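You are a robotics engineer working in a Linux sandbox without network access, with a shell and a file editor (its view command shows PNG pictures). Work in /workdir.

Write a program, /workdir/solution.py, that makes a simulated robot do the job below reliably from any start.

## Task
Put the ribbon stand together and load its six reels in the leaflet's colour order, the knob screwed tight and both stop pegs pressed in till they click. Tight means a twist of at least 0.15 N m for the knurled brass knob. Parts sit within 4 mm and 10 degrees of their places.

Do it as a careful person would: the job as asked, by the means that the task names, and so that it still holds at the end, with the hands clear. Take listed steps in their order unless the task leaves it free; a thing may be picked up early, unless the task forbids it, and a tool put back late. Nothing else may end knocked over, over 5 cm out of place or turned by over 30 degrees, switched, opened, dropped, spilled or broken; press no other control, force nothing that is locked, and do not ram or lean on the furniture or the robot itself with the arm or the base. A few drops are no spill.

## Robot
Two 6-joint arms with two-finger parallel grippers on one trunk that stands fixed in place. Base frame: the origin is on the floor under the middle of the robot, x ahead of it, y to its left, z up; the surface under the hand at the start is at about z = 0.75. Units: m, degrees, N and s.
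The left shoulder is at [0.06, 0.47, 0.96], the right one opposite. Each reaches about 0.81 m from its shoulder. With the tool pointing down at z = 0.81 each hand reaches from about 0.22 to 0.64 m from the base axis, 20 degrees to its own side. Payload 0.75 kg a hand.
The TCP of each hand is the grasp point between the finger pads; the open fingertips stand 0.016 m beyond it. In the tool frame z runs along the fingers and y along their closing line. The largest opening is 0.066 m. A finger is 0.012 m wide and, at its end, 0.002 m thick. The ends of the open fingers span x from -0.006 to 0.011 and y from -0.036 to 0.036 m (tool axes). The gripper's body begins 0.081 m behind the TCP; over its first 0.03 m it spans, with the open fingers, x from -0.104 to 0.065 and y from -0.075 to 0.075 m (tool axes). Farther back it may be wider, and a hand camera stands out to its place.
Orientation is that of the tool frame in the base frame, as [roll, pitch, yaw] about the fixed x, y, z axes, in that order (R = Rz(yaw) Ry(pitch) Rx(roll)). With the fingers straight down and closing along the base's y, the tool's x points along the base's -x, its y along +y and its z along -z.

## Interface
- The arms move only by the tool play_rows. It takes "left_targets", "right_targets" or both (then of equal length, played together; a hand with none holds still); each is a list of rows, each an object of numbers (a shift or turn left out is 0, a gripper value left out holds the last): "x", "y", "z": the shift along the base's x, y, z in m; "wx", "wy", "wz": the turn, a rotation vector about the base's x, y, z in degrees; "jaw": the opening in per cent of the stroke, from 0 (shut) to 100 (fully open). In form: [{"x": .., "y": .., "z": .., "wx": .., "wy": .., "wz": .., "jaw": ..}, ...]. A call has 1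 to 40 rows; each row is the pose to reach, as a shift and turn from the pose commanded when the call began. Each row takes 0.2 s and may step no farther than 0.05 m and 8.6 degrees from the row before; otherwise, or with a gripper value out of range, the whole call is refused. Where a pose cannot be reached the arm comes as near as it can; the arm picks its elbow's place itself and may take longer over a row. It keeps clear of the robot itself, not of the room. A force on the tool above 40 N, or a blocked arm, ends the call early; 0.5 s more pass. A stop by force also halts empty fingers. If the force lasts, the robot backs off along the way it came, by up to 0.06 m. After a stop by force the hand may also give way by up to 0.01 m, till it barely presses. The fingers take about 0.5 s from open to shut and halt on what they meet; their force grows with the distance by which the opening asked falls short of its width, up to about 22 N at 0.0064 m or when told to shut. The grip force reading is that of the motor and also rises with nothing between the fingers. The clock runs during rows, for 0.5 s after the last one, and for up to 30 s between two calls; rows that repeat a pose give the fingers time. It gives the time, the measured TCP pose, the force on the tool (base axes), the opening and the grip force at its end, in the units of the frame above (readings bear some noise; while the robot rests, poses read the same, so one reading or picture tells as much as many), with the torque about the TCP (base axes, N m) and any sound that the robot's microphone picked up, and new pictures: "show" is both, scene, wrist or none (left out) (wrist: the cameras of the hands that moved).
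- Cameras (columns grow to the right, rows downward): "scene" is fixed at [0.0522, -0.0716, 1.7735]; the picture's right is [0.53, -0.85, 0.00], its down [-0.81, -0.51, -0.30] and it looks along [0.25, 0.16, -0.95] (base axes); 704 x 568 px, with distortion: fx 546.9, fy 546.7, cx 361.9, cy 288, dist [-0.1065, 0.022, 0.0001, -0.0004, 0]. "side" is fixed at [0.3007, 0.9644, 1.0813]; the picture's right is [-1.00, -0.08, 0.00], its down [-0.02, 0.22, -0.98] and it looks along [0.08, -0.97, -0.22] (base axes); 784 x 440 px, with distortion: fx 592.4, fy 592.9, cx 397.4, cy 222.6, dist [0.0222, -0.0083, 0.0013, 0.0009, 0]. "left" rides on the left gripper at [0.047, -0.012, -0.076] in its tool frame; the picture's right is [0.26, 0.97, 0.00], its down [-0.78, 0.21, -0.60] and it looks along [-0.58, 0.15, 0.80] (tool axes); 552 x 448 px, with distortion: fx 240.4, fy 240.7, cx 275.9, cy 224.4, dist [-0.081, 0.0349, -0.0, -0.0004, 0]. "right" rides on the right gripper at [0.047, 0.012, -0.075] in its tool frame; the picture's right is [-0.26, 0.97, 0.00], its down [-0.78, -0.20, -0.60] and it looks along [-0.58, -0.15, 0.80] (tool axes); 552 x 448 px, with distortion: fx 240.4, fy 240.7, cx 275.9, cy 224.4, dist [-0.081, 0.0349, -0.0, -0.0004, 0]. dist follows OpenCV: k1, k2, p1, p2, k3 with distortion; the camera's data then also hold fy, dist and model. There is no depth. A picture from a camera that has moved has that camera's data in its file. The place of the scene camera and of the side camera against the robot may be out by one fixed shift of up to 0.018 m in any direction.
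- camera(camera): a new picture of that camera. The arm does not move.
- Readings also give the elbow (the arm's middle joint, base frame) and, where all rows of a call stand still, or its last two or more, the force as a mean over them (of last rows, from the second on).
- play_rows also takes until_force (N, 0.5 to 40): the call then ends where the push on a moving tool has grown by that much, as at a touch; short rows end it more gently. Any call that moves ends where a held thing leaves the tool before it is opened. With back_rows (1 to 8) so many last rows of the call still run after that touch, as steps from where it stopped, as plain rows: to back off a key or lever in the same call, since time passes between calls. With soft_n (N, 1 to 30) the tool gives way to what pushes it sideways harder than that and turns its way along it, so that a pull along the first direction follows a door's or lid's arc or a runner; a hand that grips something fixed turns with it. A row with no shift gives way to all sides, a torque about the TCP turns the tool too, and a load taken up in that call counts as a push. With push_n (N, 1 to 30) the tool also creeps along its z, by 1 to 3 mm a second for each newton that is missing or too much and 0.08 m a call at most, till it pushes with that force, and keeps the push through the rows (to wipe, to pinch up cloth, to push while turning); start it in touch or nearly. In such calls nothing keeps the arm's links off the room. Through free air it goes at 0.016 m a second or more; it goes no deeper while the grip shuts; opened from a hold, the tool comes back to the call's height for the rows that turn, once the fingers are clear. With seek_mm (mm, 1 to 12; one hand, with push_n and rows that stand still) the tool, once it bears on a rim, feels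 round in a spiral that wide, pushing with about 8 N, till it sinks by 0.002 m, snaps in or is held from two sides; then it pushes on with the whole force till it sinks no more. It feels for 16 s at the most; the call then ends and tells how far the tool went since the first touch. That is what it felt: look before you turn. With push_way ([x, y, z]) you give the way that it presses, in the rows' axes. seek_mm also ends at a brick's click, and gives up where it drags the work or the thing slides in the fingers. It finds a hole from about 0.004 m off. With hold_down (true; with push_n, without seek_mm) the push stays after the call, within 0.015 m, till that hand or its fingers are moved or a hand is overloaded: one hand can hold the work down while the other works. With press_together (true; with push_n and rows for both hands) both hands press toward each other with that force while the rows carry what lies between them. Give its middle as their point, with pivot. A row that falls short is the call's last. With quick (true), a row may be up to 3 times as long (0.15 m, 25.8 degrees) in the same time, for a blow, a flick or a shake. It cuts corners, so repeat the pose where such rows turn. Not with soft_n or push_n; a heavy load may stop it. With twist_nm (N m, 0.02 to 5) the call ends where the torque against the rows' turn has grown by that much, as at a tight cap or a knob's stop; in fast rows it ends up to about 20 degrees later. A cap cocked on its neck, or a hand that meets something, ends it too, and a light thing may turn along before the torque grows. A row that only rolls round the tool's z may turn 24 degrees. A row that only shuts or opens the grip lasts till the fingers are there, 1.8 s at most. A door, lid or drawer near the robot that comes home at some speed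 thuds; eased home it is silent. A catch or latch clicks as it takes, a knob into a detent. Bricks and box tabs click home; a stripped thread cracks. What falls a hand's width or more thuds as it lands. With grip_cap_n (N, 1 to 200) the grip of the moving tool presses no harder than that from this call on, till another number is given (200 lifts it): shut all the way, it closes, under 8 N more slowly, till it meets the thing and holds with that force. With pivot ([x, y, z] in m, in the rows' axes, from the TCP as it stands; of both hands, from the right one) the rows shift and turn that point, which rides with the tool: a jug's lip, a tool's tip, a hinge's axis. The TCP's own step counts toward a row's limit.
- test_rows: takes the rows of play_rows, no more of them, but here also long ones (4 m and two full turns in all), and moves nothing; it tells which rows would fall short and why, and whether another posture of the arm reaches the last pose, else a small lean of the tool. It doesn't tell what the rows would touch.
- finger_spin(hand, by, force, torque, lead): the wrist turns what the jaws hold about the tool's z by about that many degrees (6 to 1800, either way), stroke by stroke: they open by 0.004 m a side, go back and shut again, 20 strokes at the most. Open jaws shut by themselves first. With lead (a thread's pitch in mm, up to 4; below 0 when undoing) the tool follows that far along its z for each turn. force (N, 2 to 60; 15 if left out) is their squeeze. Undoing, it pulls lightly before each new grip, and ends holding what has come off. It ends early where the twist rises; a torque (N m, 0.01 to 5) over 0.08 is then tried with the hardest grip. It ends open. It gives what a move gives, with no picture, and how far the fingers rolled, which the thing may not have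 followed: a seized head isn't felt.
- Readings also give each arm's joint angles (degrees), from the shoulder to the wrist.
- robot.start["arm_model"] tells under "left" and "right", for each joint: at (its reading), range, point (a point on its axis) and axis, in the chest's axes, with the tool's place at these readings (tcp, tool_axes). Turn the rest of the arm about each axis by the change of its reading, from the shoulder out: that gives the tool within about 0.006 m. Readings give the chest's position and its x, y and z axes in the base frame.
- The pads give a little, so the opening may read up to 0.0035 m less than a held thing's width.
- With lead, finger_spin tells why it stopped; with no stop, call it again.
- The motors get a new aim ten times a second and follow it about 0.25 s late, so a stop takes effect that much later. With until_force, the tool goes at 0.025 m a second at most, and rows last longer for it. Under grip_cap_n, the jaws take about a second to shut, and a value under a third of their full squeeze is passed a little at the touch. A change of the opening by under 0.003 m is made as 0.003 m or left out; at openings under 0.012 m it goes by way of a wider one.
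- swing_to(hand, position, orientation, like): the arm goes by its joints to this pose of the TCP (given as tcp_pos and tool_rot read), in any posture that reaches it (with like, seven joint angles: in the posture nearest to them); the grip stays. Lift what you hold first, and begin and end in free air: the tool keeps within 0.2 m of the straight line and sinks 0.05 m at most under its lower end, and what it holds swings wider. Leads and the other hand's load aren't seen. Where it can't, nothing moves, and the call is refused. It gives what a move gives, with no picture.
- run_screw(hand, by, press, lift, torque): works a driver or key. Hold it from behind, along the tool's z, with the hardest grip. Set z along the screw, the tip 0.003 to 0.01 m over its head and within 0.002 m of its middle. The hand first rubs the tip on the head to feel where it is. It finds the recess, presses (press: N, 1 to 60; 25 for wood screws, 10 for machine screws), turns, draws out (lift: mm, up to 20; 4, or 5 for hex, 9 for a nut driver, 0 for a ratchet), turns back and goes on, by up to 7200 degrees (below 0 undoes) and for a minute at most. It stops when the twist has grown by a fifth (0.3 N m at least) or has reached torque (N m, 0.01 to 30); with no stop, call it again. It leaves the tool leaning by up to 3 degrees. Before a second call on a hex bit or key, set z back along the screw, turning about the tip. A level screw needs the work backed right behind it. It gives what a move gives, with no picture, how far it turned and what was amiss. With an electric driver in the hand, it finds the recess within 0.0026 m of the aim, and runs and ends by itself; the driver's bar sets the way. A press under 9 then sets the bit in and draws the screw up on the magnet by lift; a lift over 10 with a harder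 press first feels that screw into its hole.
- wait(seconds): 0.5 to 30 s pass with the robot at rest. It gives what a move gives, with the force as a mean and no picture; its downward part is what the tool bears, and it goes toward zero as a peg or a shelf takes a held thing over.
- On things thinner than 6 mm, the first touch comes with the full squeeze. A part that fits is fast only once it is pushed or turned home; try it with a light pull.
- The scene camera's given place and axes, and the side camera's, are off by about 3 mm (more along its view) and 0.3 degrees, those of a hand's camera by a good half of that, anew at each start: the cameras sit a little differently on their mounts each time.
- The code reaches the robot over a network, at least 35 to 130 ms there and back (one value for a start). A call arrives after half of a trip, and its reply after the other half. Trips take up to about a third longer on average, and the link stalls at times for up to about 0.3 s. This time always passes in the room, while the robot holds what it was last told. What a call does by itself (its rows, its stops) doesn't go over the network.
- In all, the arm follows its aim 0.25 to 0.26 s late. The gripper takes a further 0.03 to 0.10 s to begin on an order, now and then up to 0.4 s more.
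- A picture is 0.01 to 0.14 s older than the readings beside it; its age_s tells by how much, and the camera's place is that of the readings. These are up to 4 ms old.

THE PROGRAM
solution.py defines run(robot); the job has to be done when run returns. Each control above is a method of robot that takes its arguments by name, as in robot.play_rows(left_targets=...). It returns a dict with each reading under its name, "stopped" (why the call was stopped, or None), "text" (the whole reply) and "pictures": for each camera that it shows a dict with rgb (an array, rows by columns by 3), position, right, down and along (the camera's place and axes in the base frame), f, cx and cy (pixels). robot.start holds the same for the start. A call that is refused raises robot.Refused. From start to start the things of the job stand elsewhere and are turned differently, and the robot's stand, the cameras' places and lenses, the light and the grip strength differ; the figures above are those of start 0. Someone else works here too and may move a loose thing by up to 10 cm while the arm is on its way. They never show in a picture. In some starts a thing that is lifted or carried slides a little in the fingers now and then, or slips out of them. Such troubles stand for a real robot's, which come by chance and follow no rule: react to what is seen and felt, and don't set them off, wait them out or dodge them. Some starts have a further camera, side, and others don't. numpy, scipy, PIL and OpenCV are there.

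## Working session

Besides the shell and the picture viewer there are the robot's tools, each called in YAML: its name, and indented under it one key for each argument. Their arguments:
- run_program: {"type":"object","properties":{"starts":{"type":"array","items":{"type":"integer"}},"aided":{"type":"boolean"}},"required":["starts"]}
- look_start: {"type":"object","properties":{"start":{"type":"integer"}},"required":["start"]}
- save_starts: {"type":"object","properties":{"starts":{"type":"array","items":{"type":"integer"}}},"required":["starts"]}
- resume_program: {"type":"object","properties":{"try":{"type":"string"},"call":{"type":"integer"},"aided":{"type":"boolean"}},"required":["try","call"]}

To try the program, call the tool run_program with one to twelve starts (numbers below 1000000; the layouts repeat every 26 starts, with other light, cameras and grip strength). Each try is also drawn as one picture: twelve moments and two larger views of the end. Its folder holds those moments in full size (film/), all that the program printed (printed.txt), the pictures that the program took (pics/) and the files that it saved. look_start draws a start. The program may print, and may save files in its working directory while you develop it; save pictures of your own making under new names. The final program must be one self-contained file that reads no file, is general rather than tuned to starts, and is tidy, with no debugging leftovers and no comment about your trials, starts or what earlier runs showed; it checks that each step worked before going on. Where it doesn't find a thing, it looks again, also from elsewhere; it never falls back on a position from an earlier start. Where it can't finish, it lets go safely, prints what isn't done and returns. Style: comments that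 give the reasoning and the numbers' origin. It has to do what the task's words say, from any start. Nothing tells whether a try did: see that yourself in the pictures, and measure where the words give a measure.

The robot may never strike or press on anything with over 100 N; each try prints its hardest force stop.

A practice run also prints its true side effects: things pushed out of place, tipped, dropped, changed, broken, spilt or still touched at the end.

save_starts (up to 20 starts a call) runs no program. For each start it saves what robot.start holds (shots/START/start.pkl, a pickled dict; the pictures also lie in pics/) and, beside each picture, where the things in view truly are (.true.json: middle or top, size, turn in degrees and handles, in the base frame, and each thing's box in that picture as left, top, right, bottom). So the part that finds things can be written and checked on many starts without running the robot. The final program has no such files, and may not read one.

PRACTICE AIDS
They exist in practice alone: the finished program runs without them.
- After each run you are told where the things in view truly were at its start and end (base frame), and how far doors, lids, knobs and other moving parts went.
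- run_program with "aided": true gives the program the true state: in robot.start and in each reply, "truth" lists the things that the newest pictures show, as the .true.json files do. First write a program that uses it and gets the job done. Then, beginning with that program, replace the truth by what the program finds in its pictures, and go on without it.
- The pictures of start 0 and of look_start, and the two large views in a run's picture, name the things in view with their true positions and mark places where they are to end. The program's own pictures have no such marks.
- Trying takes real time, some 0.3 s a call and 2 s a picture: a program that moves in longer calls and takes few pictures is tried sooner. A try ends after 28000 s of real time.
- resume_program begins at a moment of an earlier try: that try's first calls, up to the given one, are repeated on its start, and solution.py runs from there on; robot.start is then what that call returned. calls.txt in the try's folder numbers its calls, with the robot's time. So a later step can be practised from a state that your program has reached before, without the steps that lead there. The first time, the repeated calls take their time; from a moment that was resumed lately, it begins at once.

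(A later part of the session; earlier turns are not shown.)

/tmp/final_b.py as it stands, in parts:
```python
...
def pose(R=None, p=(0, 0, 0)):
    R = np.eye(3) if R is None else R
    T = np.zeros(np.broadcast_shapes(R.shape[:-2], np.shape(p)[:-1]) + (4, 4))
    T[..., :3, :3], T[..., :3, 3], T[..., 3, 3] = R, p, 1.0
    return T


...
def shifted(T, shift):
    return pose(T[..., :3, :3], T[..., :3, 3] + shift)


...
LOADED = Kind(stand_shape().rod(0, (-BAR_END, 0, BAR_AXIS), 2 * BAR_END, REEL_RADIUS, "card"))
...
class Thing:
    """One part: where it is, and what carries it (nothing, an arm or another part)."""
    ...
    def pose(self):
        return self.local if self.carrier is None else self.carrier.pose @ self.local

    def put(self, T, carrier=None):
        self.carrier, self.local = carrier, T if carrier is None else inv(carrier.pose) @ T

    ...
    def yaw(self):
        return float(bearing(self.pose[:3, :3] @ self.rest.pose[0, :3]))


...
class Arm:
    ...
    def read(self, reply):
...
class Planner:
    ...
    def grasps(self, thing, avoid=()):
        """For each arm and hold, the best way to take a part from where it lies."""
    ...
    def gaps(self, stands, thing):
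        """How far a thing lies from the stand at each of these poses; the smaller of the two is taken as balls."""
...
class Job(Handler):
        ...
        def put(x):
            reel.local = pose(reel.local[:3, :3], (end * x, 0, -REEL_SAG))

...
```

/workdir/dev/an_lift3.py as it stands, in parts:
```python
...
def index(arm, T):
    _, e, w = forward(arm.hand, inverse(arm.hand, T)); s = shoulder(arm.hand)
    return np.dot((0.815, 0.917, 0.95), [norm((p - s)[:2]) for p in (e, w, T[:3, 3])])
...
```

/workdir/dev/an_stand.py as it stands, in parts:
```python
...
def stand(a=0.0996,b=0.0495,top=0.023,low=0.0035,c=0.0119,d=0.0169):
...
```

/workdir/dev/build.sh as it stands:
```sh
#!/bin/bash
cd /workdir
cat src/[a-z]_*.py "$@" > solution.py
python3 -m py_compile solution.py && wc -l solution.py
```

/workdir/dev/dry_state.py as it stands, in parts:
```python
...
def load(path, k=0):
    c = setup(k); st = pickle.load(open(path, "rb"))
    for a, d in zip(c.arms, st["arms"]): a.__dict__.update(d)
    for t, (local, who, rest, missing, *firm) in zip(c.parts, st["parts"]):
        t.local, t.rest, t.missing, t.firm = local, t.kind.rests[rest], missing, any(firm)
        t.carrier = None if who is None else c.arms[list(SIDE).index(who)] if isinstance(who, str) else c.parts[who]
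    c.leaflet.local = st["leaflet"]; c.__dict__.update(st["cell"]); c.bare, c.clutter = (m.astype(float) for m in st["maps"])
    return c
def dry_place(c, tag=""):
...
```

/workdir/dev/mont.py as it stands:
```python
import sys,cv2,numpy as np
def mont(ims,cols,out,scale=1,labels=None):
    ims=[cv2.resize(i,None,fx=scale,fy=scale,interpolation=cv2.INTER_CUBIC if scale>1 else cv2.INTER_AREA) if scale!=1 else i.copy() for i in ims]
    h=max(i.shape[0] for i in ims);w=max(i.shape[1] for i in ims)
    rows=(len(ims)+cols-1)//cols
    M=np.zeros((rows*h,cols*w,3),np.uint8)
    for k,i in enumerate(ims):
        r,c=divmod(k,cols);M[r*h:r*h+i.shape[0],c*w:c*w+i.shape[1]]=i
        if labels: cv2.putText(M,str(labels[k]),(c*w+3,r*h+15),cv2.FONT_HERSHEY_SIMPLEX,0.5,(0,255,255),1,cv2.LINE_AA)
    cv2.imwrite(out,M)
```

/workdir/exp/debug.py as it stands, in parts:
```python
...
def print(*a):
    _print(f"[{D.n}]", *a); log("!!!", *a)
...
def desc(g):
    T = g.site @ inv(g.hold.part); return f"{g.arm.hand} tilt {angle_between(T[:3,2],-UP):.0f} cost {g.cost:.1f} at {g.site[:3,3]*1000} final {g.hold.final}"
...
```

```bash
cd /workdir; cat src/c_parts.py | sed -n 1,76p; sed -n 118,274p src/c_parts.py; cat dev/dry.py dev/dry_state.py
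```

```text
# ---------------------------------------------------------------------------
# The kit's parts and the robot's fingers, as measured in close pictures.
# ---------------------------------------------------------------------------
TABLE = 0.75
PLATE_TOP = 0.023   # the plate stands on 3 mm feet
SEAT = 0.115        # top of the post, above the table
STUD_TOP = 0.141
HUB_HEIGHT, HUB_WIDTH = 0.016, 0.020
BAR_AXIS = SEAT + HUB_HEIGHT / 2
BAR_END, PEG_HOLE, ROD_RADIUS = 0.113, 0.104, 0.006
REEL_PLACES = (0.028, 0.0545, 0.081)    # from the bar's middle, to scale off the leaflet's view from above
REEL_RADIUS, REEL_WIDTH, BORE_RADIUS = 0.027, 0.024, 0.0065
KNOB_RADIUS, KNOB_HEIGHT = 0.0113, 0.017
PEG_RADIUS, PEG_HEAD, PEG_PIN = 0.0065, 0.0157, 0.0104
PEG_TIP = vec(0, 0, -PEG_HEAD / 2 - PEG_PIN)


def stand_shape():
    """Origin under the post on the table, x along the plate, the label toward -y."""
    shape = Shape()
    shape.box((-0.0996, -0.0495, 0.0035), (0.0996, 0.0495, PLATE_TOP), "walnut")
    shape.box((-0.0119, -0.0169, PLATE_TOP), (0.0119, 0.0169, SEAT), "walnut")
    shape.box((-0.0119, -0.0169, SEAT), (0.0119, -0.011, SEAT + 0.006), "walnut")
    shape.box((-0.0119, 0.011, SEAT), (0.0119, 0.0169, SEAT + 0.006), "walnut")
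    shape.patch((0, -0.035, PLATE_TOP), (0.0405, 0, 0), (0, 0.0072, 0), UP, -LIGHTER)
    shape.patch((0, -0.0495, 0.013), (0.0405, 0, 0), (0, 0, 0.007), vec(0, -1, 0), -LIGHTER)
    return shape.rod(2, (0, 0, SEAT), STUD_TOP - SEAT, 0.0028, "steel", rims=(1,))


def bar_shape():
    """Origin in the middle of the hub, x along the bar, z along its holes."""
    shape = Shape().box((-0.013, -HUB_WIDTH / 2, -HUB_HEIGHT / 2), (0.013, HUB_WIDTH / 2, HUB_HEIGHT / 2), "beech")
    for end in (-1, 1):
        # Each arm ends in a 3 mm chamfer; a thinner stub stands for it.
        shape.rod(0, (0.013 if end > 0 else -0.110, 0, 0), 0.097, ROD_RADIUS, "beech", rims=())
        shape.rod(0, (0.110 if end > 0 else -BAR_END, 0, 0), 0.003, 0.0037, "beech", rims=(int(end > 0),), sides=False)
        shape.ring((end * PEG_HOLE, 0, ROD_RADIUS - 0.0001), 2, 1, 0.0018, LIGHTER)
    shape.ring((0, 0, HUB_HEIGHT / 2), 2, 1, 0.0032, LIGHTER)
    return shape


def reel_shape():
    """Origin in the middle, z along the bore. Each white flange bears a ring in the ribbon's colour."""
    shape = Shape().rod(2, (0, 0, -REEL_WIDTH / 2), REEL_WIDTH, REEL_RADIUS, "card", rims=(), sides=False)
    rings = ((REEL_RADIUS, ANY_STEP), (0.02275, LIGHTER), (0.013, -LIGHTER), (BORE_RADIUS, LIGHTER))
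    for face, (radius, step) in product((-1, 1), rings):
        shape.ring((0, 0, face * REEL_WIDTH / 2), 2, face, radius, step)
    return shape


def knob_shape():
    """Origin in the middle, the closed end toward +z."""
    return Shape(0.0012).rod(2, (0, 0, -KNOB_HEIGHT / 2), KNOB_HEIGHT, KNOB_RADIUS, "brass", rounded=0.0003)


def peg_shape():
    """Origin in the middle of the head, the pin toward -z."""
    shape = Shape(0.001).rod(2, (0, 0, -PEG_HEAD / 2), PEG_HEAD, PEG_RADIUS, "walnut", rounded=0.0003)
    return shape.rod(2, PEG_TIP, PEG_PIN, 0.00185, "steel", rims=(0,), rounded=0.0002)


def block_shape():
    """The kit's spare block with two holes, which stays where it is. Origin in the middle."""
    shape = Shape().box((-0.04, -0.015, -0.008), (0.04, 0.015, 0.008), "beech")
    for end in (-1, 1):
        shape.ring((end * 0.025, 0, 0.008), 2, 1, 0.0018, LIGHTER)
    return shape


# One finger as two convex pieces: x, distance outward of half the opening, z (tool axes).
# The inner faces toe in by 5 degrees, so the grip lies near the tips, 4 mm off the tool's z axis.
FINGER_BLADE = np.array([(-0.0004, 0, 0.016), (0.0094, 0, 0.016), (-0.0004, 0.002, 0.016), (0.0094, 0.002, 0.016),
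                         (-0.024, 0.006, -0.053), (0.0215, 0.005, -0.036), (-0.024, 0.024, -0.053),
                         (0.0215, 0.021, -0.036), (0.0165, 0.012, -0.015)])
FINGER_ROOT = np.array([(x, y, z) for y in (0.006, 0.024) for x, z in (
    (0.021, -0.036), (0.029, -0.044), (0.032, -0.054), (0.029, -0.062), (-0.020, -0.080), (-0.024, -0.053))])
RIBBONS = ("purple", "blue", "green", "yellow", "pink", "red")
ALL_ROUND = tuple(range(0, 360, 15))
LYING = frame((-1, 0, 0), UP)       # a round part on its side, its -z end toward +x


class Hold(namedtuple("Hold", "part cost final opening", defaults=(0.0, False, None))):
    """`part` is the part's pose in tool axes. Only a `final` hold suits the way onto the stand, or the roll."""

    def near(self, part):
        distance, angle = gap(self.part, part)
        return distance < 0.005 and angle < 8.0


def tool_turn(direction, tilt=0.0, lean=0.0):
    """The fingers down, then tilted toward `direction` (camera low) and leant across it."""
    return rot_z(direction) @ rot_x(lean) @ rot_y(-tilt) @ np.diag([-1.0, 1.0, -1.0])


class Rest:
    """One way to lie on the table, at yaw 0.

    From above it shows as a `blob` (length, width, height), `holed` in the middle or not. A search
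    tries `turns` of the blob's yaw; `spins` are the yaws at which the part is the same as before.
    """

    def __init__(self, turn, height, blob, turns=(0,), spins=(0,), holed=False):
        self.pose, self.blob, self.turns, self.spins, self.holed = pose(turn, (0, 0, height)), blob, turns, spins, holed
        self.holds, self.roll = [], []

    def at(self, x, y, yaw):
        return pose(rot_z(yaw), np.stack(np.broadcast_arrays(x, y, TABLE), -1)) @ self.pose

    def taken(self, directions, tilts, lowest, final=False, cost=0.0, leans=(0,), across=0.004, points=((0, 0, 0),),
              opening=None):
        """Add holds, the earlier tilts preferred, whose fingertips stay `lowest` above the table.

        One of the part's `points` lies at tool x = `across`, at most 8 mm into the fingers.
        """
        points = apply(self.pose, points)
        for direction, (rank, tilt), lean, point in product(directions, enumerate(tilts), leans, points):
            R = tool_turn(direction, tilt, lean)
            dip = min((FINGER_BLADE[:2, 0] - across) * R[2, 0])
            depth = max(0.008, FINGER_BLADE[0, 2] + (point[2] + dip - lowest) / R[2, 2])
            tool = pose(R, point - R @ (across, 0, depth))
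            self.holds.append(Hold(inv(tool) @ self.pose, cost + 0.15 * rank, final, opening))
        return self

    def rolls(self, rot_about, next_height):
        """Set the poses (own axes) through which a part that lies wrongly is turned about a level axis.

        It goes 5 mm clear of the table, and is set down 17 degrees past the point where it tips onto its next face.
        """
        height = self.pose[2, 3]
        stroke = math.degrees(math.atan2(next_height, height)) + 17
        for angle, up in ((0, 0.005), (stroke / 2, 0.005), (stroke, 0.005), (stroke, -0.001)):
            level = heading(angle) @ (height, next_height, 0)
            self.roll.append(inv(self.pose) @ pose(rot_about(angle) @ self.pose[:3, :3], (level + up) * UP))
        return self


# `widths` are the openings that a good grip reads, `opening` is the one to approach with,
# and `share` is the least share of its edges that a picture must show to count.
Kind = namedtuple("Kind", "shape rests widths opening share", defaults=([None], None, None, 0.4))

# The camera or its bracket meets the table at tilts past 48 and -42 degrees.
STAND = Kind(stand_shape(), [
    Rest(None, 0.0, (0.2, 0.1, PLATE_TOP), turns=(0, 180))
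    .taken((90, -90), (45, 30, 60, 72, -45, -60, -72, 80), 0, points=[0.095 * UP])
    .taken((0, 180), (45, 30, 60, 72, -45, -60, -72, 80), 0, points=[0.095 * UP], cost=0.3)
    .taken((90, -90), (72, 60, -72), 0, points=[0.065 * UP], cost=1.0)], (0.020, 0.036), 0.06, 0.35)

# The fingertips must stay above the post's cheeks, which reach 6 mm up the hub. Where the hub is
# hemmed in, the bar is drawn out by an arm; the round arms also let the hand roll it off its side.
BAR_BLOB, BAR_ARMS = (0.226, 0.012, 0.012), np.outer((0.03, -0.03, 0.06, -0.06, 0.1, -0.1), (1, 0, 0))
BAR = Kind(bar_shape(), [
    Rest(None, HUB_HEIGHT / 2, BAR_BLOB, spins=(0, 180), holed=True)
    .taken((0,), (0, 12, -12, 24, -24, 36, -36), 0.0075, True)
    .taken((0,), (0, 12, -12, 24, -24), 0.005, cost=0.5, leans=(14, -14))
    .taken((0,), (0, 24, -24), 0.0058, cost=4.0, leans=(0, 28, -28), points=BAR_ARMS, opening=0.02),
    Rest(rot_x(-90), HUB_WIDTH / 2, BAR_BLOB).rolls(rot_x, HUB_HEIGHT / 2)
    .taken((0,), (0, 20, -20), 0.0065, True, leans=(-22,), points=BAR_ARMS[:2], opening=0.022)
    .taken((180,), (0, 20, -20), 0.0065, True, leans=(22,), points=BAR_ARMS[:2], opening=0.022)
    .taken((0, 180), (0, 24, -24), 0.007, cost=1.0, leans=(0, 28, -28), points=BAR_ARMS, opening=0.022)],
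    (0.008, 0.024), 0.032, 0.4)

# The knob is screwed by rolling the wrist, so it is taken upright, the fingertips well above the hub.
# If it has fallen on its head, two quarter turns about the closing line set it right.
KNOB_BLOB = (0.02, 0.02, 0.014)
KNOB = Kind(knob_shape(), [
    Rest(None, KNOB_HEIGHT / 2, KNOB_BLOB, spins=ALL_ROUND)
    .taken((0,), (0,), 0.006, True)
    .taken((0,), (0, 15, 30, -15, 42, -30), 0.003),
    Rest(rot_y(-90), KNOB_RADIUS, KNOB_BLOB, turns=tuple(range(0, 180, 30))).rolls(rot_y, KNOB_HEIGHT / 2)
    .taken((0,), (32, 42, 22), 0.005, True).taken((180,), (-22, -12, -32), 0.005, True)
    .taken((0, 180), (0, 20, -20, 40), 0.005).taken((90, -90), (0, -20, 20), 0.005, cost=1.0),
    Rest(rot_y(180), KNOB_HEIGHT / 2, KNOB_BLOB, spins=ALL_ROUND, holed=True).rolls(rot_y, KNOB_RADIUS)
    .taken((0,), (38, 44), 0.0025, True).taken((180,), (-30, -24), 0.0025, True)
    .taken((0,), (0, 15, 30, -15, 42, -30), 0.003)], (0.0145, 0.024), 0.042, 0.45)

# Reels and pegs go on with the tool turned by a right angle and the camera on top. The more
# they were tilted when taken, the higher the arm then stays above the table.
REEL = Kind(reel_shape(), [
    Rest(None, REEL_WIDTH / 2, (0.042, 0.042, REEL_WIDTH), spins=ALL_ROUND)
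    .taken((0,), (28, 20, 36), 0.0028, True)
    .taken((0,), (0, -20, 43, -34), 0.0028, cost=0.2)], (0.049, 0.056), 0.066, 0.5)

# A peg that lies along something is taken end to end, or a little askew, and laid elsewhere.
PEG = Kind(peg_shape(), [
    Rest(LYING, PEG_RADIUS, (0.014, 0.014, 0.008), turns=tuple(range(0, 360, 30)))
    .taken((0,), (20, 28, 12, 36), 0.0024, True, across=0.0045)
    .taken((0, 180), (20, 0, 32, -20, 43, -34), 0.0024, cost=0.2, across=0.0045)
    .taken((25, -25, 155, -155), (20, 32, 43), 0.0024, cost=3.0, across=0.0045)
    .taken((90, -90), (0, -20, 20, -34, 34), 0.0024, cost=2.5, across=0.0045, points=[-PEG_PIN / 2 * UP],
           opening=0.038)], (0.009, 0.027), 0.028, 0.4)

# The room that the stand takes once it is loaded.
LOADED = Kind(stand_shape().rod(0, (-BAR_END, 0, BAR_AXIS), 2 * BAR_END, REEL_RADIUS, "card"))

BLOCK = Kind(block_shape(), [Rest(None, 0.008, (0.08, 0.03, 0.016), spins=(0, 180))])


class Thing:
    """One part: where it is, and what carries it (nothing, an arm or another part)."""

    def __init__(self, name, kind, colour=None, place=None):
        self.name, self.kind, self.shape, self.colour = name, kind, kind.shape, colour
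        self.rest, self.carrier, self.local = kind.rests[0], None, place
        self.missing = False
        self.fallen = False     # it has slipped out of the fingers, so it may lie on the stand's plate
        self.askew = False      # it may have turned in the fingers, and has to be taken anew
        self.firm = False       # it has its final place on the stand, and that has been measured

    @property
    def known(self):
        return self.local is not None and not self.missing

    @property
    def pose(self):
        return self.local if self.carrier is None else self.carrier.pose @ self.local

    def put(self, T, carrier=None):
        self.carrier, self.local = carrier, T if carrier is None else inv(carrier.pose) @ T

    def lose(self):
        self.carrier, self.local, self.missing, self.fallen, self.firm = None, self.pose, True, True, False

    def rides(self, carrier):
        return self.carrier is carrier or (isinstance(self.carrier, Thing) and self.carrier.rides(carrier))

    def levelled(self, T, pivot=(0, 0, 0)):
        """T turned about its own point `pivot` till it lies as the part rests."""
        return turned(T, turn_onto(T[:3, :3] @ self.rest.pose[2, :3], UP), pivot)

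    def yaw(self):
        return float(bearing(self.pose[:3, :3] @ self.rest.pose[0, :3]))


from data import *
np.set_printoptions(precision=2)
class Fake:
    class Refused(Exception): pass
def setup(k,seed=0):
    d=pickle.load(open(f'/workdir/shots/{k}/start.pkl','rb')); r=Fake(); r.start=d; c=Cell(r); W=truth(k)
    S={kk%26:v for kk,v in SUR.items()}
    if k in S: W=S[k]['W']
    P=Picture((S[k]['scene'] if k in S else d)['pictures']['scene']); P.table=table_colour([P])
    for n,t in dict(stand=c.stand,bar=c.bar,knob=c.knob,block=c.block,peg1=c.pegs[0],peg2=c.pegs[1],**c.reels).items():
        if n in W: t.put(t.rest.at(*W[n][:2,3],bearing(W[n][:3,0])+(180 if 'peg' in n else 0)))
    if 'leaflet' in W: c.leaflet.local=W['leaflet']@pose(rot_x(59.5),(0,-.097,-.1267))
    else: c.leaflet.local=(read_leaflet(P) or (0,pose(rot_z(-90)@rot_x(59.5),(.72,.05,.756))))[1]
    if k in S: c.map_table(P)
    else:
        x,y=CELLS[...,0],CELLS[...,1]; front=min(t.pose[0,3] for t in c.parts if t.known)-.04; right=min(t.pose[1,3] for t in c.parts if t.known)-.04
        left=max(t.pose[1,3] for t in c.parts if t.known)+.08
        c.bare=GRID*ndimage.distance_transform_edt((x>front)&(y>right)&(y<left)); c.clutter=GRID*ndimage.distance_transform_edt((y>right)&(y<left))
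    g=np.random.default_rng(k+100*seed)
    for a in c.arms: a.offset=g.normal(0,1,6)*(1,.5,.6,2.5,1.6,2.5); a.q=PARKED.copy()
    return c
SUR=surveys()
def desc(g): 
    T=g.site@inv(g.hold.part); return f"{g.arm.hand[0]}t{angle_between(T[:3,2],-UP):.0f}"
def dry(k,seed=0):
    t0=time.time(); c=setup(k,seed); p=Planner(c); out=[]; ways=[BAR_WAY,KNOB_WAY]+END_WAYS; S0=c.stand.pose
    def view(): return draw({**{n:t.pose for n,t in c.reels.items() if t.known},**{n:t.pose for n,t in dict(stand=c.stand,bar=c.bar,knob=c.knob,block=c.block,peg1=c.pegs[0],peg2=c.pegs[1]).items() if t.known},'leaflet':pose(rot_z(bearing(c.leaflet.pose[:3,0])),apply(c.leaflet.pose,(0,.19,0)))},[S0])
    now=p.work_costs(c.stand.pose[None],ways)[0]; out.append(f'now {now:.1f}')
    if now>4:
        cost,g,site=p.stand_site(ways)
        if g is None: out.append('NO STAND SITE'); print(k,*out); return view()
        out.append(f'S {cost:.1f} {desc(g)}/{g.cost:.1f} w{p.work_costs(site[None],ways)[0]:.1f}')
        for t in c.parts:
            if t.known and t.kind.opening and t is not c.stand and p.gaps(site,t)<0.012:
                cc,g,s=p.lay_down(t,p.grasps(t),avoid=[Thing('x',STAND,place=site)]); out.append(f'aside {t.name[:4]} {cc:.1f}')
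                if g: t.put(s)
        c.stand.put(site)
    im=view()
    steps=[(c.bar,BAR_WAY),(c.knob,KNOB_WAY)]+[(c.reels[n],reel_way(e,x)) for x,pr in zip(REEL_PLACES,(('green','yellow'),('blue','pink'),('purple','red'))) for e,n in zip((-1,1),pr)]+[(c.pegs[0],peg_way(-1)),(c.pegs[1],peg_way(1))]
    for t,way in steps:
        if not t.known: continue
        s=t.name[:2] if t.kind is not PEG else 'peg'
        for n in range(3):
            cost,g,site=p.fetch(t,way)
            if g is None: s+=f':FAIL({len(p.grasps(t))},{len(p.onward(t.rest,way))})'; break
            s+=f':{desc(g)}={cost:.1f}'
            if site is None: break
            t.put(site); cv2.drawMarker(im,(int(290-site[1,3]*500),int(330-(site[0,3]-0.15)*500)),COL.get(t.colour,(0,0,0)),cv2.MARKER_TILTED_CROSS,8,2)
        T=way.poses[0,-1]
        if t is c.bar: T=pose(None,(0,0,BAR_AXIS))
        t.put(c.stand.pose@T,c.stand); out.append(s)
    print(k,*out,f'{time.time()-t0:.0f}s',flush=True); return im
if __name__=='__main__':
    ks=list(eval(sys.argv[1])); ims=[dry(k,int(sys.argv[3]) if len(sys.argv)>3 else 0) for k in ks]; mont(ims,5,f'/workdir/v/{sys.argv[2]}.png',0.75,ks)
src = open("dry.py").read(); exec(src[:src.index("def dry(")])
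def load(path, k=0):
    c = setup(k); st = pickle.load(open(path, "rb"))
    for a, d in zip(c.arms, st["arms"]): a.__dict__.update(d)
    for t, (local, who, rest, missing, *firm) in zip(c.parts, st["parts"]):
        t.local, t.rest, t.missing, t.firm = local, t.kind.rests[rest], missing, any(firm)
        t.carrier = None if who is None else c.arms[list(SIDE).index(who)] if isinstance(who, str) else c.parts[who]
    c.leaflet.local = st["leaflet"]; c.__dict__.update(st["cell"]); c.bare, c.clutter = (m.astype(float) for m in st["maps"])
    return c
def dry_place(c, tag=""):
    p = Planner(c); ways = [BAR_WAY, KNOB_WAY] + END_WAYS; out = [tag]; t0 = time.time()
    for it in range(16):
        S0 = c.stand.pose
        now = p.work_costs(S0[None], ways)[0]
        if now <= 4: break
        g, run, inw = p.stand_run(ways)
        if g is None: out.append(f"NONE {now:.1f}"); break
        if inw:
            t = inw[0]; cc, gg, s = p.lay_down(t, p.grasps(t), None, [Thing("room", LOADED, place=run[-1])], run[1:])
            if gg is None: out.append(f"CANT {t.name[:4]}"); p.failures[t] += 1; continue
            out.append(f"aside {t.name[:4]} {cc:.1f}"); t.put(s); continue
        f = lambda T: f"({T[0,3]*1000:.0f},{T[1,3]*1000:.0f},{bearing(T[:3,0]):.0f})"
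        out.append(f"{f(S0)}-{len(run)}>{f(run[-1])} {desc(g)} w{p.work_costs(run[-1:], ways)[0]:.1f} blk{p.gaps(run, c.block).min()*1000:.0f} lf{p.gaps(run, c.leaflet).min()*1000:.0f}")
        c.stand.put(run[-1])
    print(*out, f"{time.time()-t0:.0f}s", sep=" | ", flush=True)
if __name__ == "__main__": dry_place(load(sys.argv[1]))
```

```bash
cd /workdir; cp -r src /tmp/src_b; dev/build.sh exp/debug.py
```

```text
2892 solution.py
```

run_program:
  starts: [325,333]
  aided: true

```text
start 325: the program ran to its end; ended at 978 s after 636 calls; force stops 0; side effects: none; picture: runs/067_start325/film.png
truly, at the start (base frame, m): ribbon stand base middle [0.449, 0.12, 0.82], turned -98.0 degrees; cross bar middle [0.271, 0.085, 0.758], turned 108.0 degrees; purple ribbon reel middle [0.302, 0.291, 0.762], turned 132.0 degrees; blue ribbon reel middle [0.521, 0.436, 0.762], turned -2.0 degrees; green ribbon reel middle [0.477, -0.083, 0.762], turned 178.0 degrees; yellow ribbon reel middle [0.528, 0.304, 0.762], turned -8.0 degrees; pink ribbon reel middle [0.287, -0.154, 0.762], turned 77.0 degrees; red ribbon reel middle [0.388, -0.176, 0.762], turned -8.0 degrees; knurled brass knob middle [0.417, -0.076, 0.758], turned 102.0 degrees; stop peg middle [0.277, 0.36, 0.756], turned -144.0 degrees; stop peg middle [0.555, 0.066, 0.756], turned -70.0 degrees; peg block middle [0.35, 0.025, 0.758], turned -90.0 degrees; spacer strip middle [0.37, -0.35, 0.754], turned -88.0 degrees; ribbon stand leaflet middle [0.692, 0.093, 0.883], turned -90.0 degrees; spacer strip middle [0.37, -0.403, 0.754], turned -91.0 degrees; purple album page middle [0.545, -0.34, 0.77], turned -89.0 degrees
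truly, at the end (base frame, m): ribbon stand base middle [0.454, 0.119, 0.82], turned -101.0 degrees; cross bar middle [0.454, 0.118, 0.873], turned 79.0 degrees; purple ribbon reel middle [0.469, 0.197, 0.871], turned 169.0 degrees; blue ribbon reel middle [0.464, 0.171, 0.871], turned -11.0 degrees; green ribbon reel middle [0.459, 0.146, 0.871], turned 169.0 degrees; yellow ribbon reel middle [0.448, 0.09, 0.872], turned 169.0 degrees; pink ribbon reel middle [0.443, 0.065, 0.872], turned 169.0 degrees; red ribbon reel middle [0.438, 0.039, 0.872], turned -59.0 degrees; knurled brass knob middle [0.454, 0.119, 0.889], turned 156.0 degrees; stop peg middle [0.474, 0.22, 0.881], turned 75.0 degrees; stop peg middle [0.555, 0.066, 0.756], turned -70.0 degrees; teal t-shirt middle [0.412, 0.552, 0.772], its own corners (two of the hem, then the upper outer ends) [[0.361, 0.545, 0.755], [0.38, 0.554, 0.752], [0.45, 0.495, 0.751], [0.328, 0.63, 0.751]], the middle of its top edge [0.46, 0.597, 0.752], 23% lying open; album back board middle [0.37, -0.65, 0.788], turned -90.0 degrees; spacer strip middle [0.37, -0.509, 0.754], turned -92.0 degrees; spacer strip middle [0.37, -0.456, 0.754], turned -89.0 degrees; spacer strip middle [0.37, -0.403, 0.754], turned -91.0 degrees
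[629] second stop peg: no hand can get at the stop peg
[630] second stop peg: no hand can get at the stop peg
[631] second stop peg: no hand can get at the stop peg
[632] second stop peg: no hand can get at the stop peg
[633] second stop peg: no hand can get at the stop peg
[634] second stop peg: no hand can get at the stop peg
[635] second stop peg: no hand can get at the stop peg
[635] gave up at: second stop peg
[635] Not done: second stop peg, checking the reels' places
calls 635 t 968 cpu 69

start 333: the program ran to its end; ended at 1131 s after 742 calls; force stops 0; side effects: none; picture: runs/067_start333/film.png
truly, at the start (base frame, m): ribbon stand base middle [0.485, 0.083, 0.82], turned -89.0 degrees; cross bar middle [0.297, 0.144, 0.758], turned -97.0 degrees; purple ribbon reel middle [0.594, 0.386, 0.762], turned 56.0 degrees; blue ribbon reel middle [0.369, 0.455, 0.762], turned 12.0 degrees; green ribbon reel middle [0.31, -0.082, 0.762], turned -126.0 degrees; yellow ribbon reel middle [0.415, 0.361, 0.762], turned 62.0 degrees; pink ribbon reel middle [0.468, -0.088, 0.762], turned 110.0 degrees; red ribbon reel middle [0.59, -0.13, 0.762], turned -162.0 degrees; knurled brass knob middle [0.39, 0.222, 0.758], turned -116.0 degrees; stop peg middle [0.487, 0.31, 0.756], turned -160.0 degrees; stop peg middle [0.622, 0.176, 0.756], turned -27.0 degrees; peg block middle [0.4, 0.075, 0.758], turned -90.0 degrees; spacer strip middle [0.42, -0.3, 0.754], turned -88.0 degrees; spacer strip middle [0.42, -0.353, 0.754], turned -91.0 degrees; purple album page middle [0.595, -0.29, 0.77], turned -89.0 degrees; spacer strip middle [0.42, -0.406, 0.754], turned -89.0 degrees
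truly, at the end (base frame, m): ribbon stand base middle [0.485, 0.141, 0.82], turned -93.0 degrees; cross bar middle [0.485, 0.141, 0.873], turned -94.0 degrees; purple ribbon reel middle [0.49, 0.221, 0.872], turned 176.0 degrees; blue ribbon reel middle [0.488, 0.195, 0.872], turned 176.0 degrees; green ribbon reel middle [0.487, 0.169, 0.872], turned -4.0 degrees; yellow ribbon reel middle [0.483, 0.113, 0.872], turned 176.0 degrees; pink ribbon reel middle [0.482, 0.087, 0.872], turned -4.0 degrees; red ribbon reel middle [0.48, 0.061, 0.872], turned -9.0 degrees; knurled brass knob middle [0.485, 0.141, 0.889], turned -46.0 degrees; stop peg middle [0.491, 0.244, 0.881], turned -101.0 degrees; stop peg middle [0.478, 0.037, 0.881], turned -85.0 degrees; album back board middle [0.42, -0.6, 0.788], turned -90.0 degrees; teal t-shirt middle [0.462, 0.602, 0.772], its own corners (two of the hem, then the upper outer ends) [[0.411, 0.595, 0.755], [0.43, 0.604, 0.752], [0.5, 0.545, 0.751], [0.378, 0.68, 0.751]], the middle of its top edge [0.51, 0.647, 0.752], 23% lying open; spacer strip middle [0.42, -0.459, 0.754], turned -92.0 degrees; spacer strip middle [0.42, -0.406, 0.754], turned -89.0 degrees; blue album page middle [0.595, -0.6, 0.77], turned -88.0 degrees
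[578] first stop peg: the stop peg is not where it was
[741] Done: the stand is together, loaded and pegged.
calls 741 t 1130 cpu 84
```

```bash
cd /workdir; cp /tmp/final_b.py solution.py; grep -E "STEP|PICK|PUT|SLIDE|slid|!!!" runs/067_start325/log.txt | cut -c1-130 | head -40; ls runs/067_start325/ov/state* | xargs -n1 basename | tr '\n' ' '; echo; grep -E "PICK|PUT|SLIDE|slid|!!!|find stop" runs/067_start333/log.txt | cut -c1-130 | tail -12;  ls runs/067_start333/ov/state* | xargs -n1 basename | tr '\n' ' '; head -20 dev/data.py; cat dev/lib.py | head -20
```

```text
  28   66.3 === STEP cross bar cpu 37
  30  100.8 PICK cross bar left tilt 0 cost 0.0 at [270.5  88.  758.3] final True
  71  149.4 === STEP knob cpu 39
  73  154.2 PICK knob right tilt 0 cost 0.1 at [418.  -71.5 758.3] final True
  88  174.0 PUT knob [265.    0.  758.5] 75
  98  193.5 PICK knob left tilt 0 cost 0.0 at [263.6  -1.6 758.5] final True
 246  429.1 === STEP green reel cpu 42
 248  433.6 PICK green reel right tilt 28 cost 0.1 at [477.6 -78.2 761.9] final True
 261  450.9 PUT green reel [265. -50. 762.] 180
 273  479.5 PICK green reel left tilt 28 cost 0.1 at [264.7 -49.9 762. ] final True
 314  539.5 === STEP yellow reel cpu 46
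 316  544.1 PICK yellow reel left tilt 0 cost 0.2 at [526.4 309.9 761.8] final False
 328  559.9 PUT yellow reel [265. 125. 762.] -45
 338  578.5 PICK yellow reel right tilt 28 cost 0.3 at [265.5 125.3 762. ] final True
 376  635.0 === STEP blue reel cpu 49
 379  642.1 PICK blue reel left tilt 28 cost 0.1 at [518.3 442.  762. ] final True
 426  699.9 === STEP pink reel cpu 51
 428  704.5 PICK pink reel right tilt 28 cost 0.2 at [ 288.7 -151.4  761.9] final True
 475  769.3 === STEP purple reel cpu 52
 478  776.5 PICK purple reel left tilt 28 cost 0.2 at [300.1 294.7 762.1] final True
 524  832.8 === STEP red reel cpu 54
 526  837.5 PICK red reel right tilt 28 cost 0.1 at [ 389.4 -172.   761.9] final True
 568  892.0 === STEP first stop peg cpu 56
 571  899.1 PICK stop peg left tilt 12 cost 1.8 at [270.1 362.2 756.4] final True
 626  962.2 === STEP second stop peg cpu 60
 629  967.8 !!! second stop peg: no hand can get at the stop peg
 629  967.8 === STEP second stop peg cpu 61
 630  967.8 !!! second stop peg: no hand can get at the stop peg
 630  967.8 === STEP second stop peg cpu 62
 631  967.8 !!! second stop peg: no hand can get at the stop peg
 631  967.8 === STEP second stop peg cpu 64
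 632  967.8 !!! second stop peg: no hand can get at the stop peg
 632  967.8 === STEP second stop peg cpu 65
 633  967.8 !!! second stop peg: no hand can get at the stop peg
 633  967.8 === STEP second stop peg cpu 66
 634  967.8 !!! second stop peg: no hand can get at the stop peg
 634  967.8 === STEP second stop peg cpu 68
 635  967.8 !!! second stop peg: no hand can get at the stop peg
 635  967.8 !!! gave up at: second stop peg
 635  967.8 !!! Not done: second stop peg, checking the reels' places
state_0028.pkl state_0071.pkl state_0246.pkl state_0314.pkl state_0376.pkl state_0426.pkl state_0475.pkl state_0524.pkl state_0568.pkl state_0626.pkl state_0629.pkl state_0630.pkl state_0631.pkl state_0632.pkl state_0633.pkl state_0634.pkl 
 545  845.9 PICK stop peg left tilt 20 cost 0.4 at [477.  306.6 756.5] final False
 560  872.8 PUT stop peg [515.  350.  756.5] 0
 571  897.6 PICK stop peg left tilt 20 cost 0.1 at [516.1 349.  756.5] final True
 578  907.7 !!! first stop peg: the stop peg is not where it was
 584  917.8     find stop peg True [581.8 270.3 756.4] 0 pic 584
 584  917.8 PICK stop peg left tilt 0 cost 0.8 at [581.8 270.3 756.4] final False
 598  942.2 PUT stop peg [540.  325.  756.5] 0
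 608  960.7 PICK stop peg left tilt 28 cost 0.3 at [539.5 324.6 756.5] final True
 661 1021.9 PICK stop peg left tilt 20 cost 1.0 at [623.1 171.7 756.4] final False
 674 1040.4 PUT stop peg [340.  -25.  756.5] 0
 684 1060.3 PICK stop peg right tilt 20 cost 0.1 at [339.9 -26.2 756.5] final True
 741 1130.0 !!! Done: the stand is together, loaded and pegged.
state_0028.pkl state_0096.pkl state_0246.pkl state_0297.pkl state_0370.pkl state_0414.pkl state_0456.pkl state_0499.pkl state_0542.pkl state_0581.pkl state_0659.pkl state_0737.pkl from layouts import *
import os
def named(tr,W=None):
    W={} if W is None else W
    for t in tr:
        n=t['name']
        if 'yaw' not in t: continue
        if n=='stop peg':
            if any(k in W and norm(W[k][:3,3]-t['centre'])<0.003 for k in('peg1','peg2')): continue
            n='peg2' if 'peg1' in W else 'peg1'
        elif 'reel' in n: n=n.split()[0]
        elif 'knob' in n: n='knob'
        else: n={'ribbon stand base':'stand','cross bar':'bar','peg block':'block','ribbon stand leaflet':'leaflet'}.get(n)
        if n: W[n]=pose(rot_z(t['yaw']),t['centre'])
    return W
def surveys():
    out={}
    for f in sorted(glob.glob('/workdir/runs/029_start*/survey.pkl')):
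        k=int(f.split('start')[1].split('/')[0]); d=pickle.load(open(f,'rb')); W=truth(k%26)
        named(d['scene']['truth'],W)
import sys,pickle,glob,json,time
sys.path.insert(0,'/workdir/dev')
from mont import mont
for f in sorted(glob.glob('/workdir/src/[a-y]_*.py')): exec(compile(open(f).read(),f,'exec'))
np.set_printoptions(precision=4,suppress=True,linewidth=200)
def overlay(pic,items,zoom=2,box=None):
    im=cv2.resize(pic.rgb.astype(np.uint8)[:,:,::-1],None,fx=zoom,fy=zoom,interpolation=cv2.INTER_CUBIC)
    allp=[]
    for k,(sh,X) in enumerate(items):
        _,px,n,st,w=visible_edges(pic,sh,X,[i for j,i in enumerate(items) if j!=k])
        allp.append(px)
        for p,s in zip(px,st):
            q=np.rint((p+0.5)*zoom-0.5).astype(int)
            cv2.circle(im,tuple(map(int,q)),1 if zoom>2.5 else 0,(0,255,0) if s.any() else (255,255,0),-1)
    if box=='auto':
        p=np.vstack(allp); 
        if len(p)==0: return im
        lo=np.maximum(p.min(0)-10,0);hi=p.max(0)+10; box=[*lo,*hi]
    if box is not None:
        b=(np.array(box)*zoom).astype(int); im=im[b[1]:b[3],b[0]:b[2]]
```

```bash
cd /workdir/dev; cat > t_hem.py <<'E'
src = open("dry_state.py").read(); exec(src[:src.index("def dry_place(")])
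for n in (28, 246, 626):
    c = load(f"/workdir/runs/067_start325/ov/state_{n:04d}.pkl"); p = Planner(c)
    peg = max((g for g in c.pegs if g.carrier is None), key=lambda g: g.pose[0, 3])
    print(n, "stand", c.stand.pose[:3, 3], round(c.stand.yaw()), "peg", peg.pose[:3, 3], round(peg.yaw()), "gap", p.gaps(c.stand.pose, peg))
    show = lambda gs: " ".join(f"{desc(g)}={g.cost:.1f}" for g in gs[:6])
    print("  now   ", show(p.grasps(peg)))
    print("  loaded", show(p.grasps(peg, [Thing("room", LOADED, place=c.stand.pose)])))
    S = c.stand.pose
    for dx in (0.01, 0.02, 0.03, 0.05, 0.1):
        c.stand.put(shifted(S, (-dx, 0, 0))); print("  back", dx, show(p.grasps(peg, [Thing("room", LOADED, place=c.stand.pose)])))
    c.stand.put(S); print("  stand grasps", show(p.grasps(c.stand)))
E
python3 t_hem.py
```

```text
28 stand [0.45 0.12 0.75] -98 peg [0.56 0.07 0.76] 113 gap 0.05511930762059307
  now    lt20=1.6 lt20=1.8 lt20=4.9 lt32=5.4
  loaded lt20=3.2 lt32=5.6
  back 0.01 lt20=1.7 lt32=5.4
  back 0.02 lt20=1.6 lt20=2.0 lt32=2.4 lt20=4.1 lt32=5.4
  back 0.03 lt32=1.0 lt20=1.6 lt20=1.8 lt20=3.8 lt32=5.4
  back 0.05 lt32=1.0 lt34=1.5 lt20=1.6 lt43=1.8 lt20=1.8 lt20=3.8
  back 0.1 lt32=1.0 lt34=1.5 lt20=1.6 lt43=1.6 lt20=1.8 lt20=3.8
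  stand grasps lt30=0.3 lt45=0.4 lt45=0.5 lt30=0.6 lt60=0.7 lt60=0.9
246 stand [0.45 0.12 0.75] -100 peg [0.56 0.07 0.76] 113 gap 0.05220456429355258
  now    lt20=1.6 lt20=3.1 lt32=5.4
  loaded 
  back 0.01 lt20=2.1 lt32=5.4
  back 0.02 lt20=1.6 lt20=3.4 lt20=4.8 lt32=5.4
  back 0.03 lt32=1.4 lt20=1.6 lt20=1.9 lt20=3.8 lt32=5.4
  back 0.05 lt32=1.0 lt20=1.6 lt20=1.8 lt34=1.9 lt43=2.6 lt20=3.8
  back 0.1 lt32=1.0 lt34=1.5 lt20=1.6 lt43=1.6 lt20=1.8 lt20=3.8
  stand grasps lt30=1.0 lt45=1.0 lt72=1.1 lt60=1.3 lt72=1.4 lt60=1.4
626 stand [0.45 0.12 0.75] -100 peg [0.56 0.07 0.76] 113 gap 0.051851875335170286
  now    
  loaded 
  back 0.01 lt20=2.3 lt32=5.4
  back 0.02 lt20=1.6 lt20=5.0 lt32=5.4
  back 0.03 lt32=1.5 lt20=1.6 lt20=1.9 lt20=3.9 lt32=5.4
  back 0.05 lt32=1.0 lt20=1.6 lt20=1.8 lt34=1.9 lt43=2.8 lt20=3.8
  back 0.1 lt32=1.0 lt34=1.5 lt20=1.6 lt43=1.6 lt20=1.8 lt20=3.8
  stand grasps 
```

```bash
cd /workdir; cat dev/sub.py; python3 - <<'E'
import sys; sys.path.insert(0,'/workdir/dev'); from sub import sub
import inspect; print(inspect.signature(sub))
E
for d in runs/05[0-9]_start* runs/06[0-7]_start*; do n=$(ls $d/ov/state* 2>/dev/null | wc -l); [ $n -ge 11 ] && echo -n "$(basename $d) "; done; sed -n 145,180p src/b_fit.py; sed -n 160,234p src/e_arm.py
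```

```text
def sub(f,a,b,n=1):
    f='/workdir/'+f; s=open(f).read(); assert s.count(a)>=1,(f,a); assert n==0 or s.count(a)==1,('many',f,a); open(f,'w').write(s.replace(a,b))
(f, a, b, n=1)
053_start208 053_start209 053_start211 053_start213 053_start215 053_start218 053_start220 053_start222 053_start226 053_start231 053_start232 053_start233 055_start236 055_start238 055_start240 055_start242 055_start243 055_start245 055_start247 055_start249 055_start250 055_start251 055_start253 055_start257 057_start309 058_start283 058_start284 058_start285 058_start286 058_start300 058_start309 063_start283 067_start325 067_start333             self.line(centre + out - along, centre + out + along, face, out, step)

    def distance(self, points):
        """How far points lie outside the shape."""
        least = np.inf
        for s in self.solids:
            beyond = list(np.moveaxis(np.abs(points - (s.low + s.high) / 2) - (s.high - s.low) / 2, -1, 0))
            if s.axis is not None:
                beyond = [beyond.pop(s.axis), np.hypot(*beyond) - s.radius]
            outside = np.sqrt(sum(np.maximum(b, 0) ** 2 for b in beyond))
            least = np.minimum(least, outside + np.minimum(np.max(beyond, axis=0), 0))
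        return least

    @cached_property
    def size(self):
        """No point of the shape lies further than this from its origin."""
        return max(norm(np.maximum(np.abs(s.low), np.abs(s.high))) + s.radius for s in self.solids)

    def apparent(self, X):
        """Half the angle that the shape fills at most, seen at pose X."""
        return 180.0 if self.size > norm(X[:3, 3]) else math.degrees(math.asin(self.size / norm(X[:3, 3])))

    @cached_property
    def balls(self):
        """Balls (x, y, z, radius) that roughly fill the shape."""
        balls = []
        for s in self.solids:
            half = np.maximum((s.high - s.low) / 2, s.radius * (np.arange(3) != s.axis))
            radius = max(half.min(), 0.004)
            room = np.maximum(half - radius, 0)
            for offset in product(*(np.linspace(-r, r, int(np.ceil(r / radius / 1.5)) + 1) for r in room)):
                balls.append((*((s.low + s.high) / 2 + offset), radius))
        return np.array(balls)

    def spans(self, eye, rays):
        """Where each ray (eye + t * ray) enters and leaves each solid; row 0 stands for no solid."""
        for goal in postures:
            low, high = self.band(goal)
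            moves = np.abs(goal - q) > 0.1
            slack = np.clip(np.where(moves, np.where(goal > q, high, low), slack), low, high)
            q = np.where(moves, goal, q)
            commands.append(q + slack)
        return commands

    def play(self, commands, jaw=None, **options):
        """One call of rows through the commanded postures."""
        start = forward(self.hand, self.aim)[0]
        rows = []
        for command in commands:
            T = forward(self.hand, command)[0]
            values = np.concatenate([T[:3, 3] - start[:3, 3], rotvec(T[:3, :3] @ start[:3, :3].T)])
            rows.append(dict(zip(("x", "y", "z", "wx", "wy", "wz"), map(float, values))))
            if jaw is not None:
                rows[-1]["jaw"] = float(np.clip(100 * jaw / STROKE, 0, 100))
        reply = self.cell.call("play_rows", **{self.hand + "_targets": rows}, **options)
        self.aim = commands[-1]
        if reply["stopped"]:
            self.relax()
        return reply

    def swing(self, command):
        """Command a posture outright. Rows leave each joint some 0.2 degrees off its aim, this 0.05."""
        T = forward(self.hand, command)[0]
        angles = Rotation.from_matrix(T[:3, :3]).as_euler("xyz", degrees=True)
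        try:
            reply = self.cell.call("swing_to", hand=self.hand, position=T[:3, 3].tolist(),
                                   orientation=angles.tolist(), like=np.insert(command, 2, 0.0).tolist())
        except Refusal:
            return self.play([command] * 2)
        self.aim = command
        if reply["stopped"]:
            self.aim = self.q + self.band(self.q).mean(0)
            raise Trouble(f"the {self.hand} arm was stopped: {reply['stopped']}")
        return reply

    def relax(self):
        """Command the present posture, so that the arm bears on nothing."""
        self.swing(self.q + self.band(self.q).mean(0))

    def follow(self, postures, jaw=None, rest=1, **options):
        """Go through the postures, a row each, and stand for `rest` more rows."""
        commands = []
        for command in self.aims(postures):
            last = commands[-1] if commands else self.aim
            distance, angle = gap(forward(self.hand, last)[0], forward(self.hand, command)[0])
            parts = int(max(distance / 0.045, angle / 8.0)) + 1
            commands += [last + (command - last) * (k + 1) / parts for k in range(parts)]
        commands += [commands[-1]] * rest
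        # A row's turn is counted from the call's start, so no call may turn the tool half a turn.
        for first in range(0, len(commands), 21):
            reply = self.play(commands[first:first + 21], jaw, **options)
            if reply["stopped"]:
                raise Trouble(f"the {self.hand} arm was stopped: {reply['stopped']}")
        return reply

    def line(self, A, B, step, margin=1.0):
        """Postures along the straight way from pose A to pose B, or None if it leaves the arm's range."""
        distance, angle = gap(A, B)
        count = int(max(distance / step, angle / 4.0)) + 1
        postures = [self.posture(between(A, B, (k + 1) / count), margin) for k in range(count)]
        if any(q is None for q in postures) or any(np.abs(a - b).max() > 60 for a, b in zip(postures, postures[1:])):
            return None
        return postures

    def glide(self, T, step=0.008, **options):
        """Go straight to T, `step` m a row."""
        postures = self.line(self.tool(), T, step)
        if postures is None or np.abs(postures[0] - self.q).max() > 60:
            raise Trouble(f"the {self.hand} arm can't go straight to its goal")
        return self.follow(postures, **options)
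```

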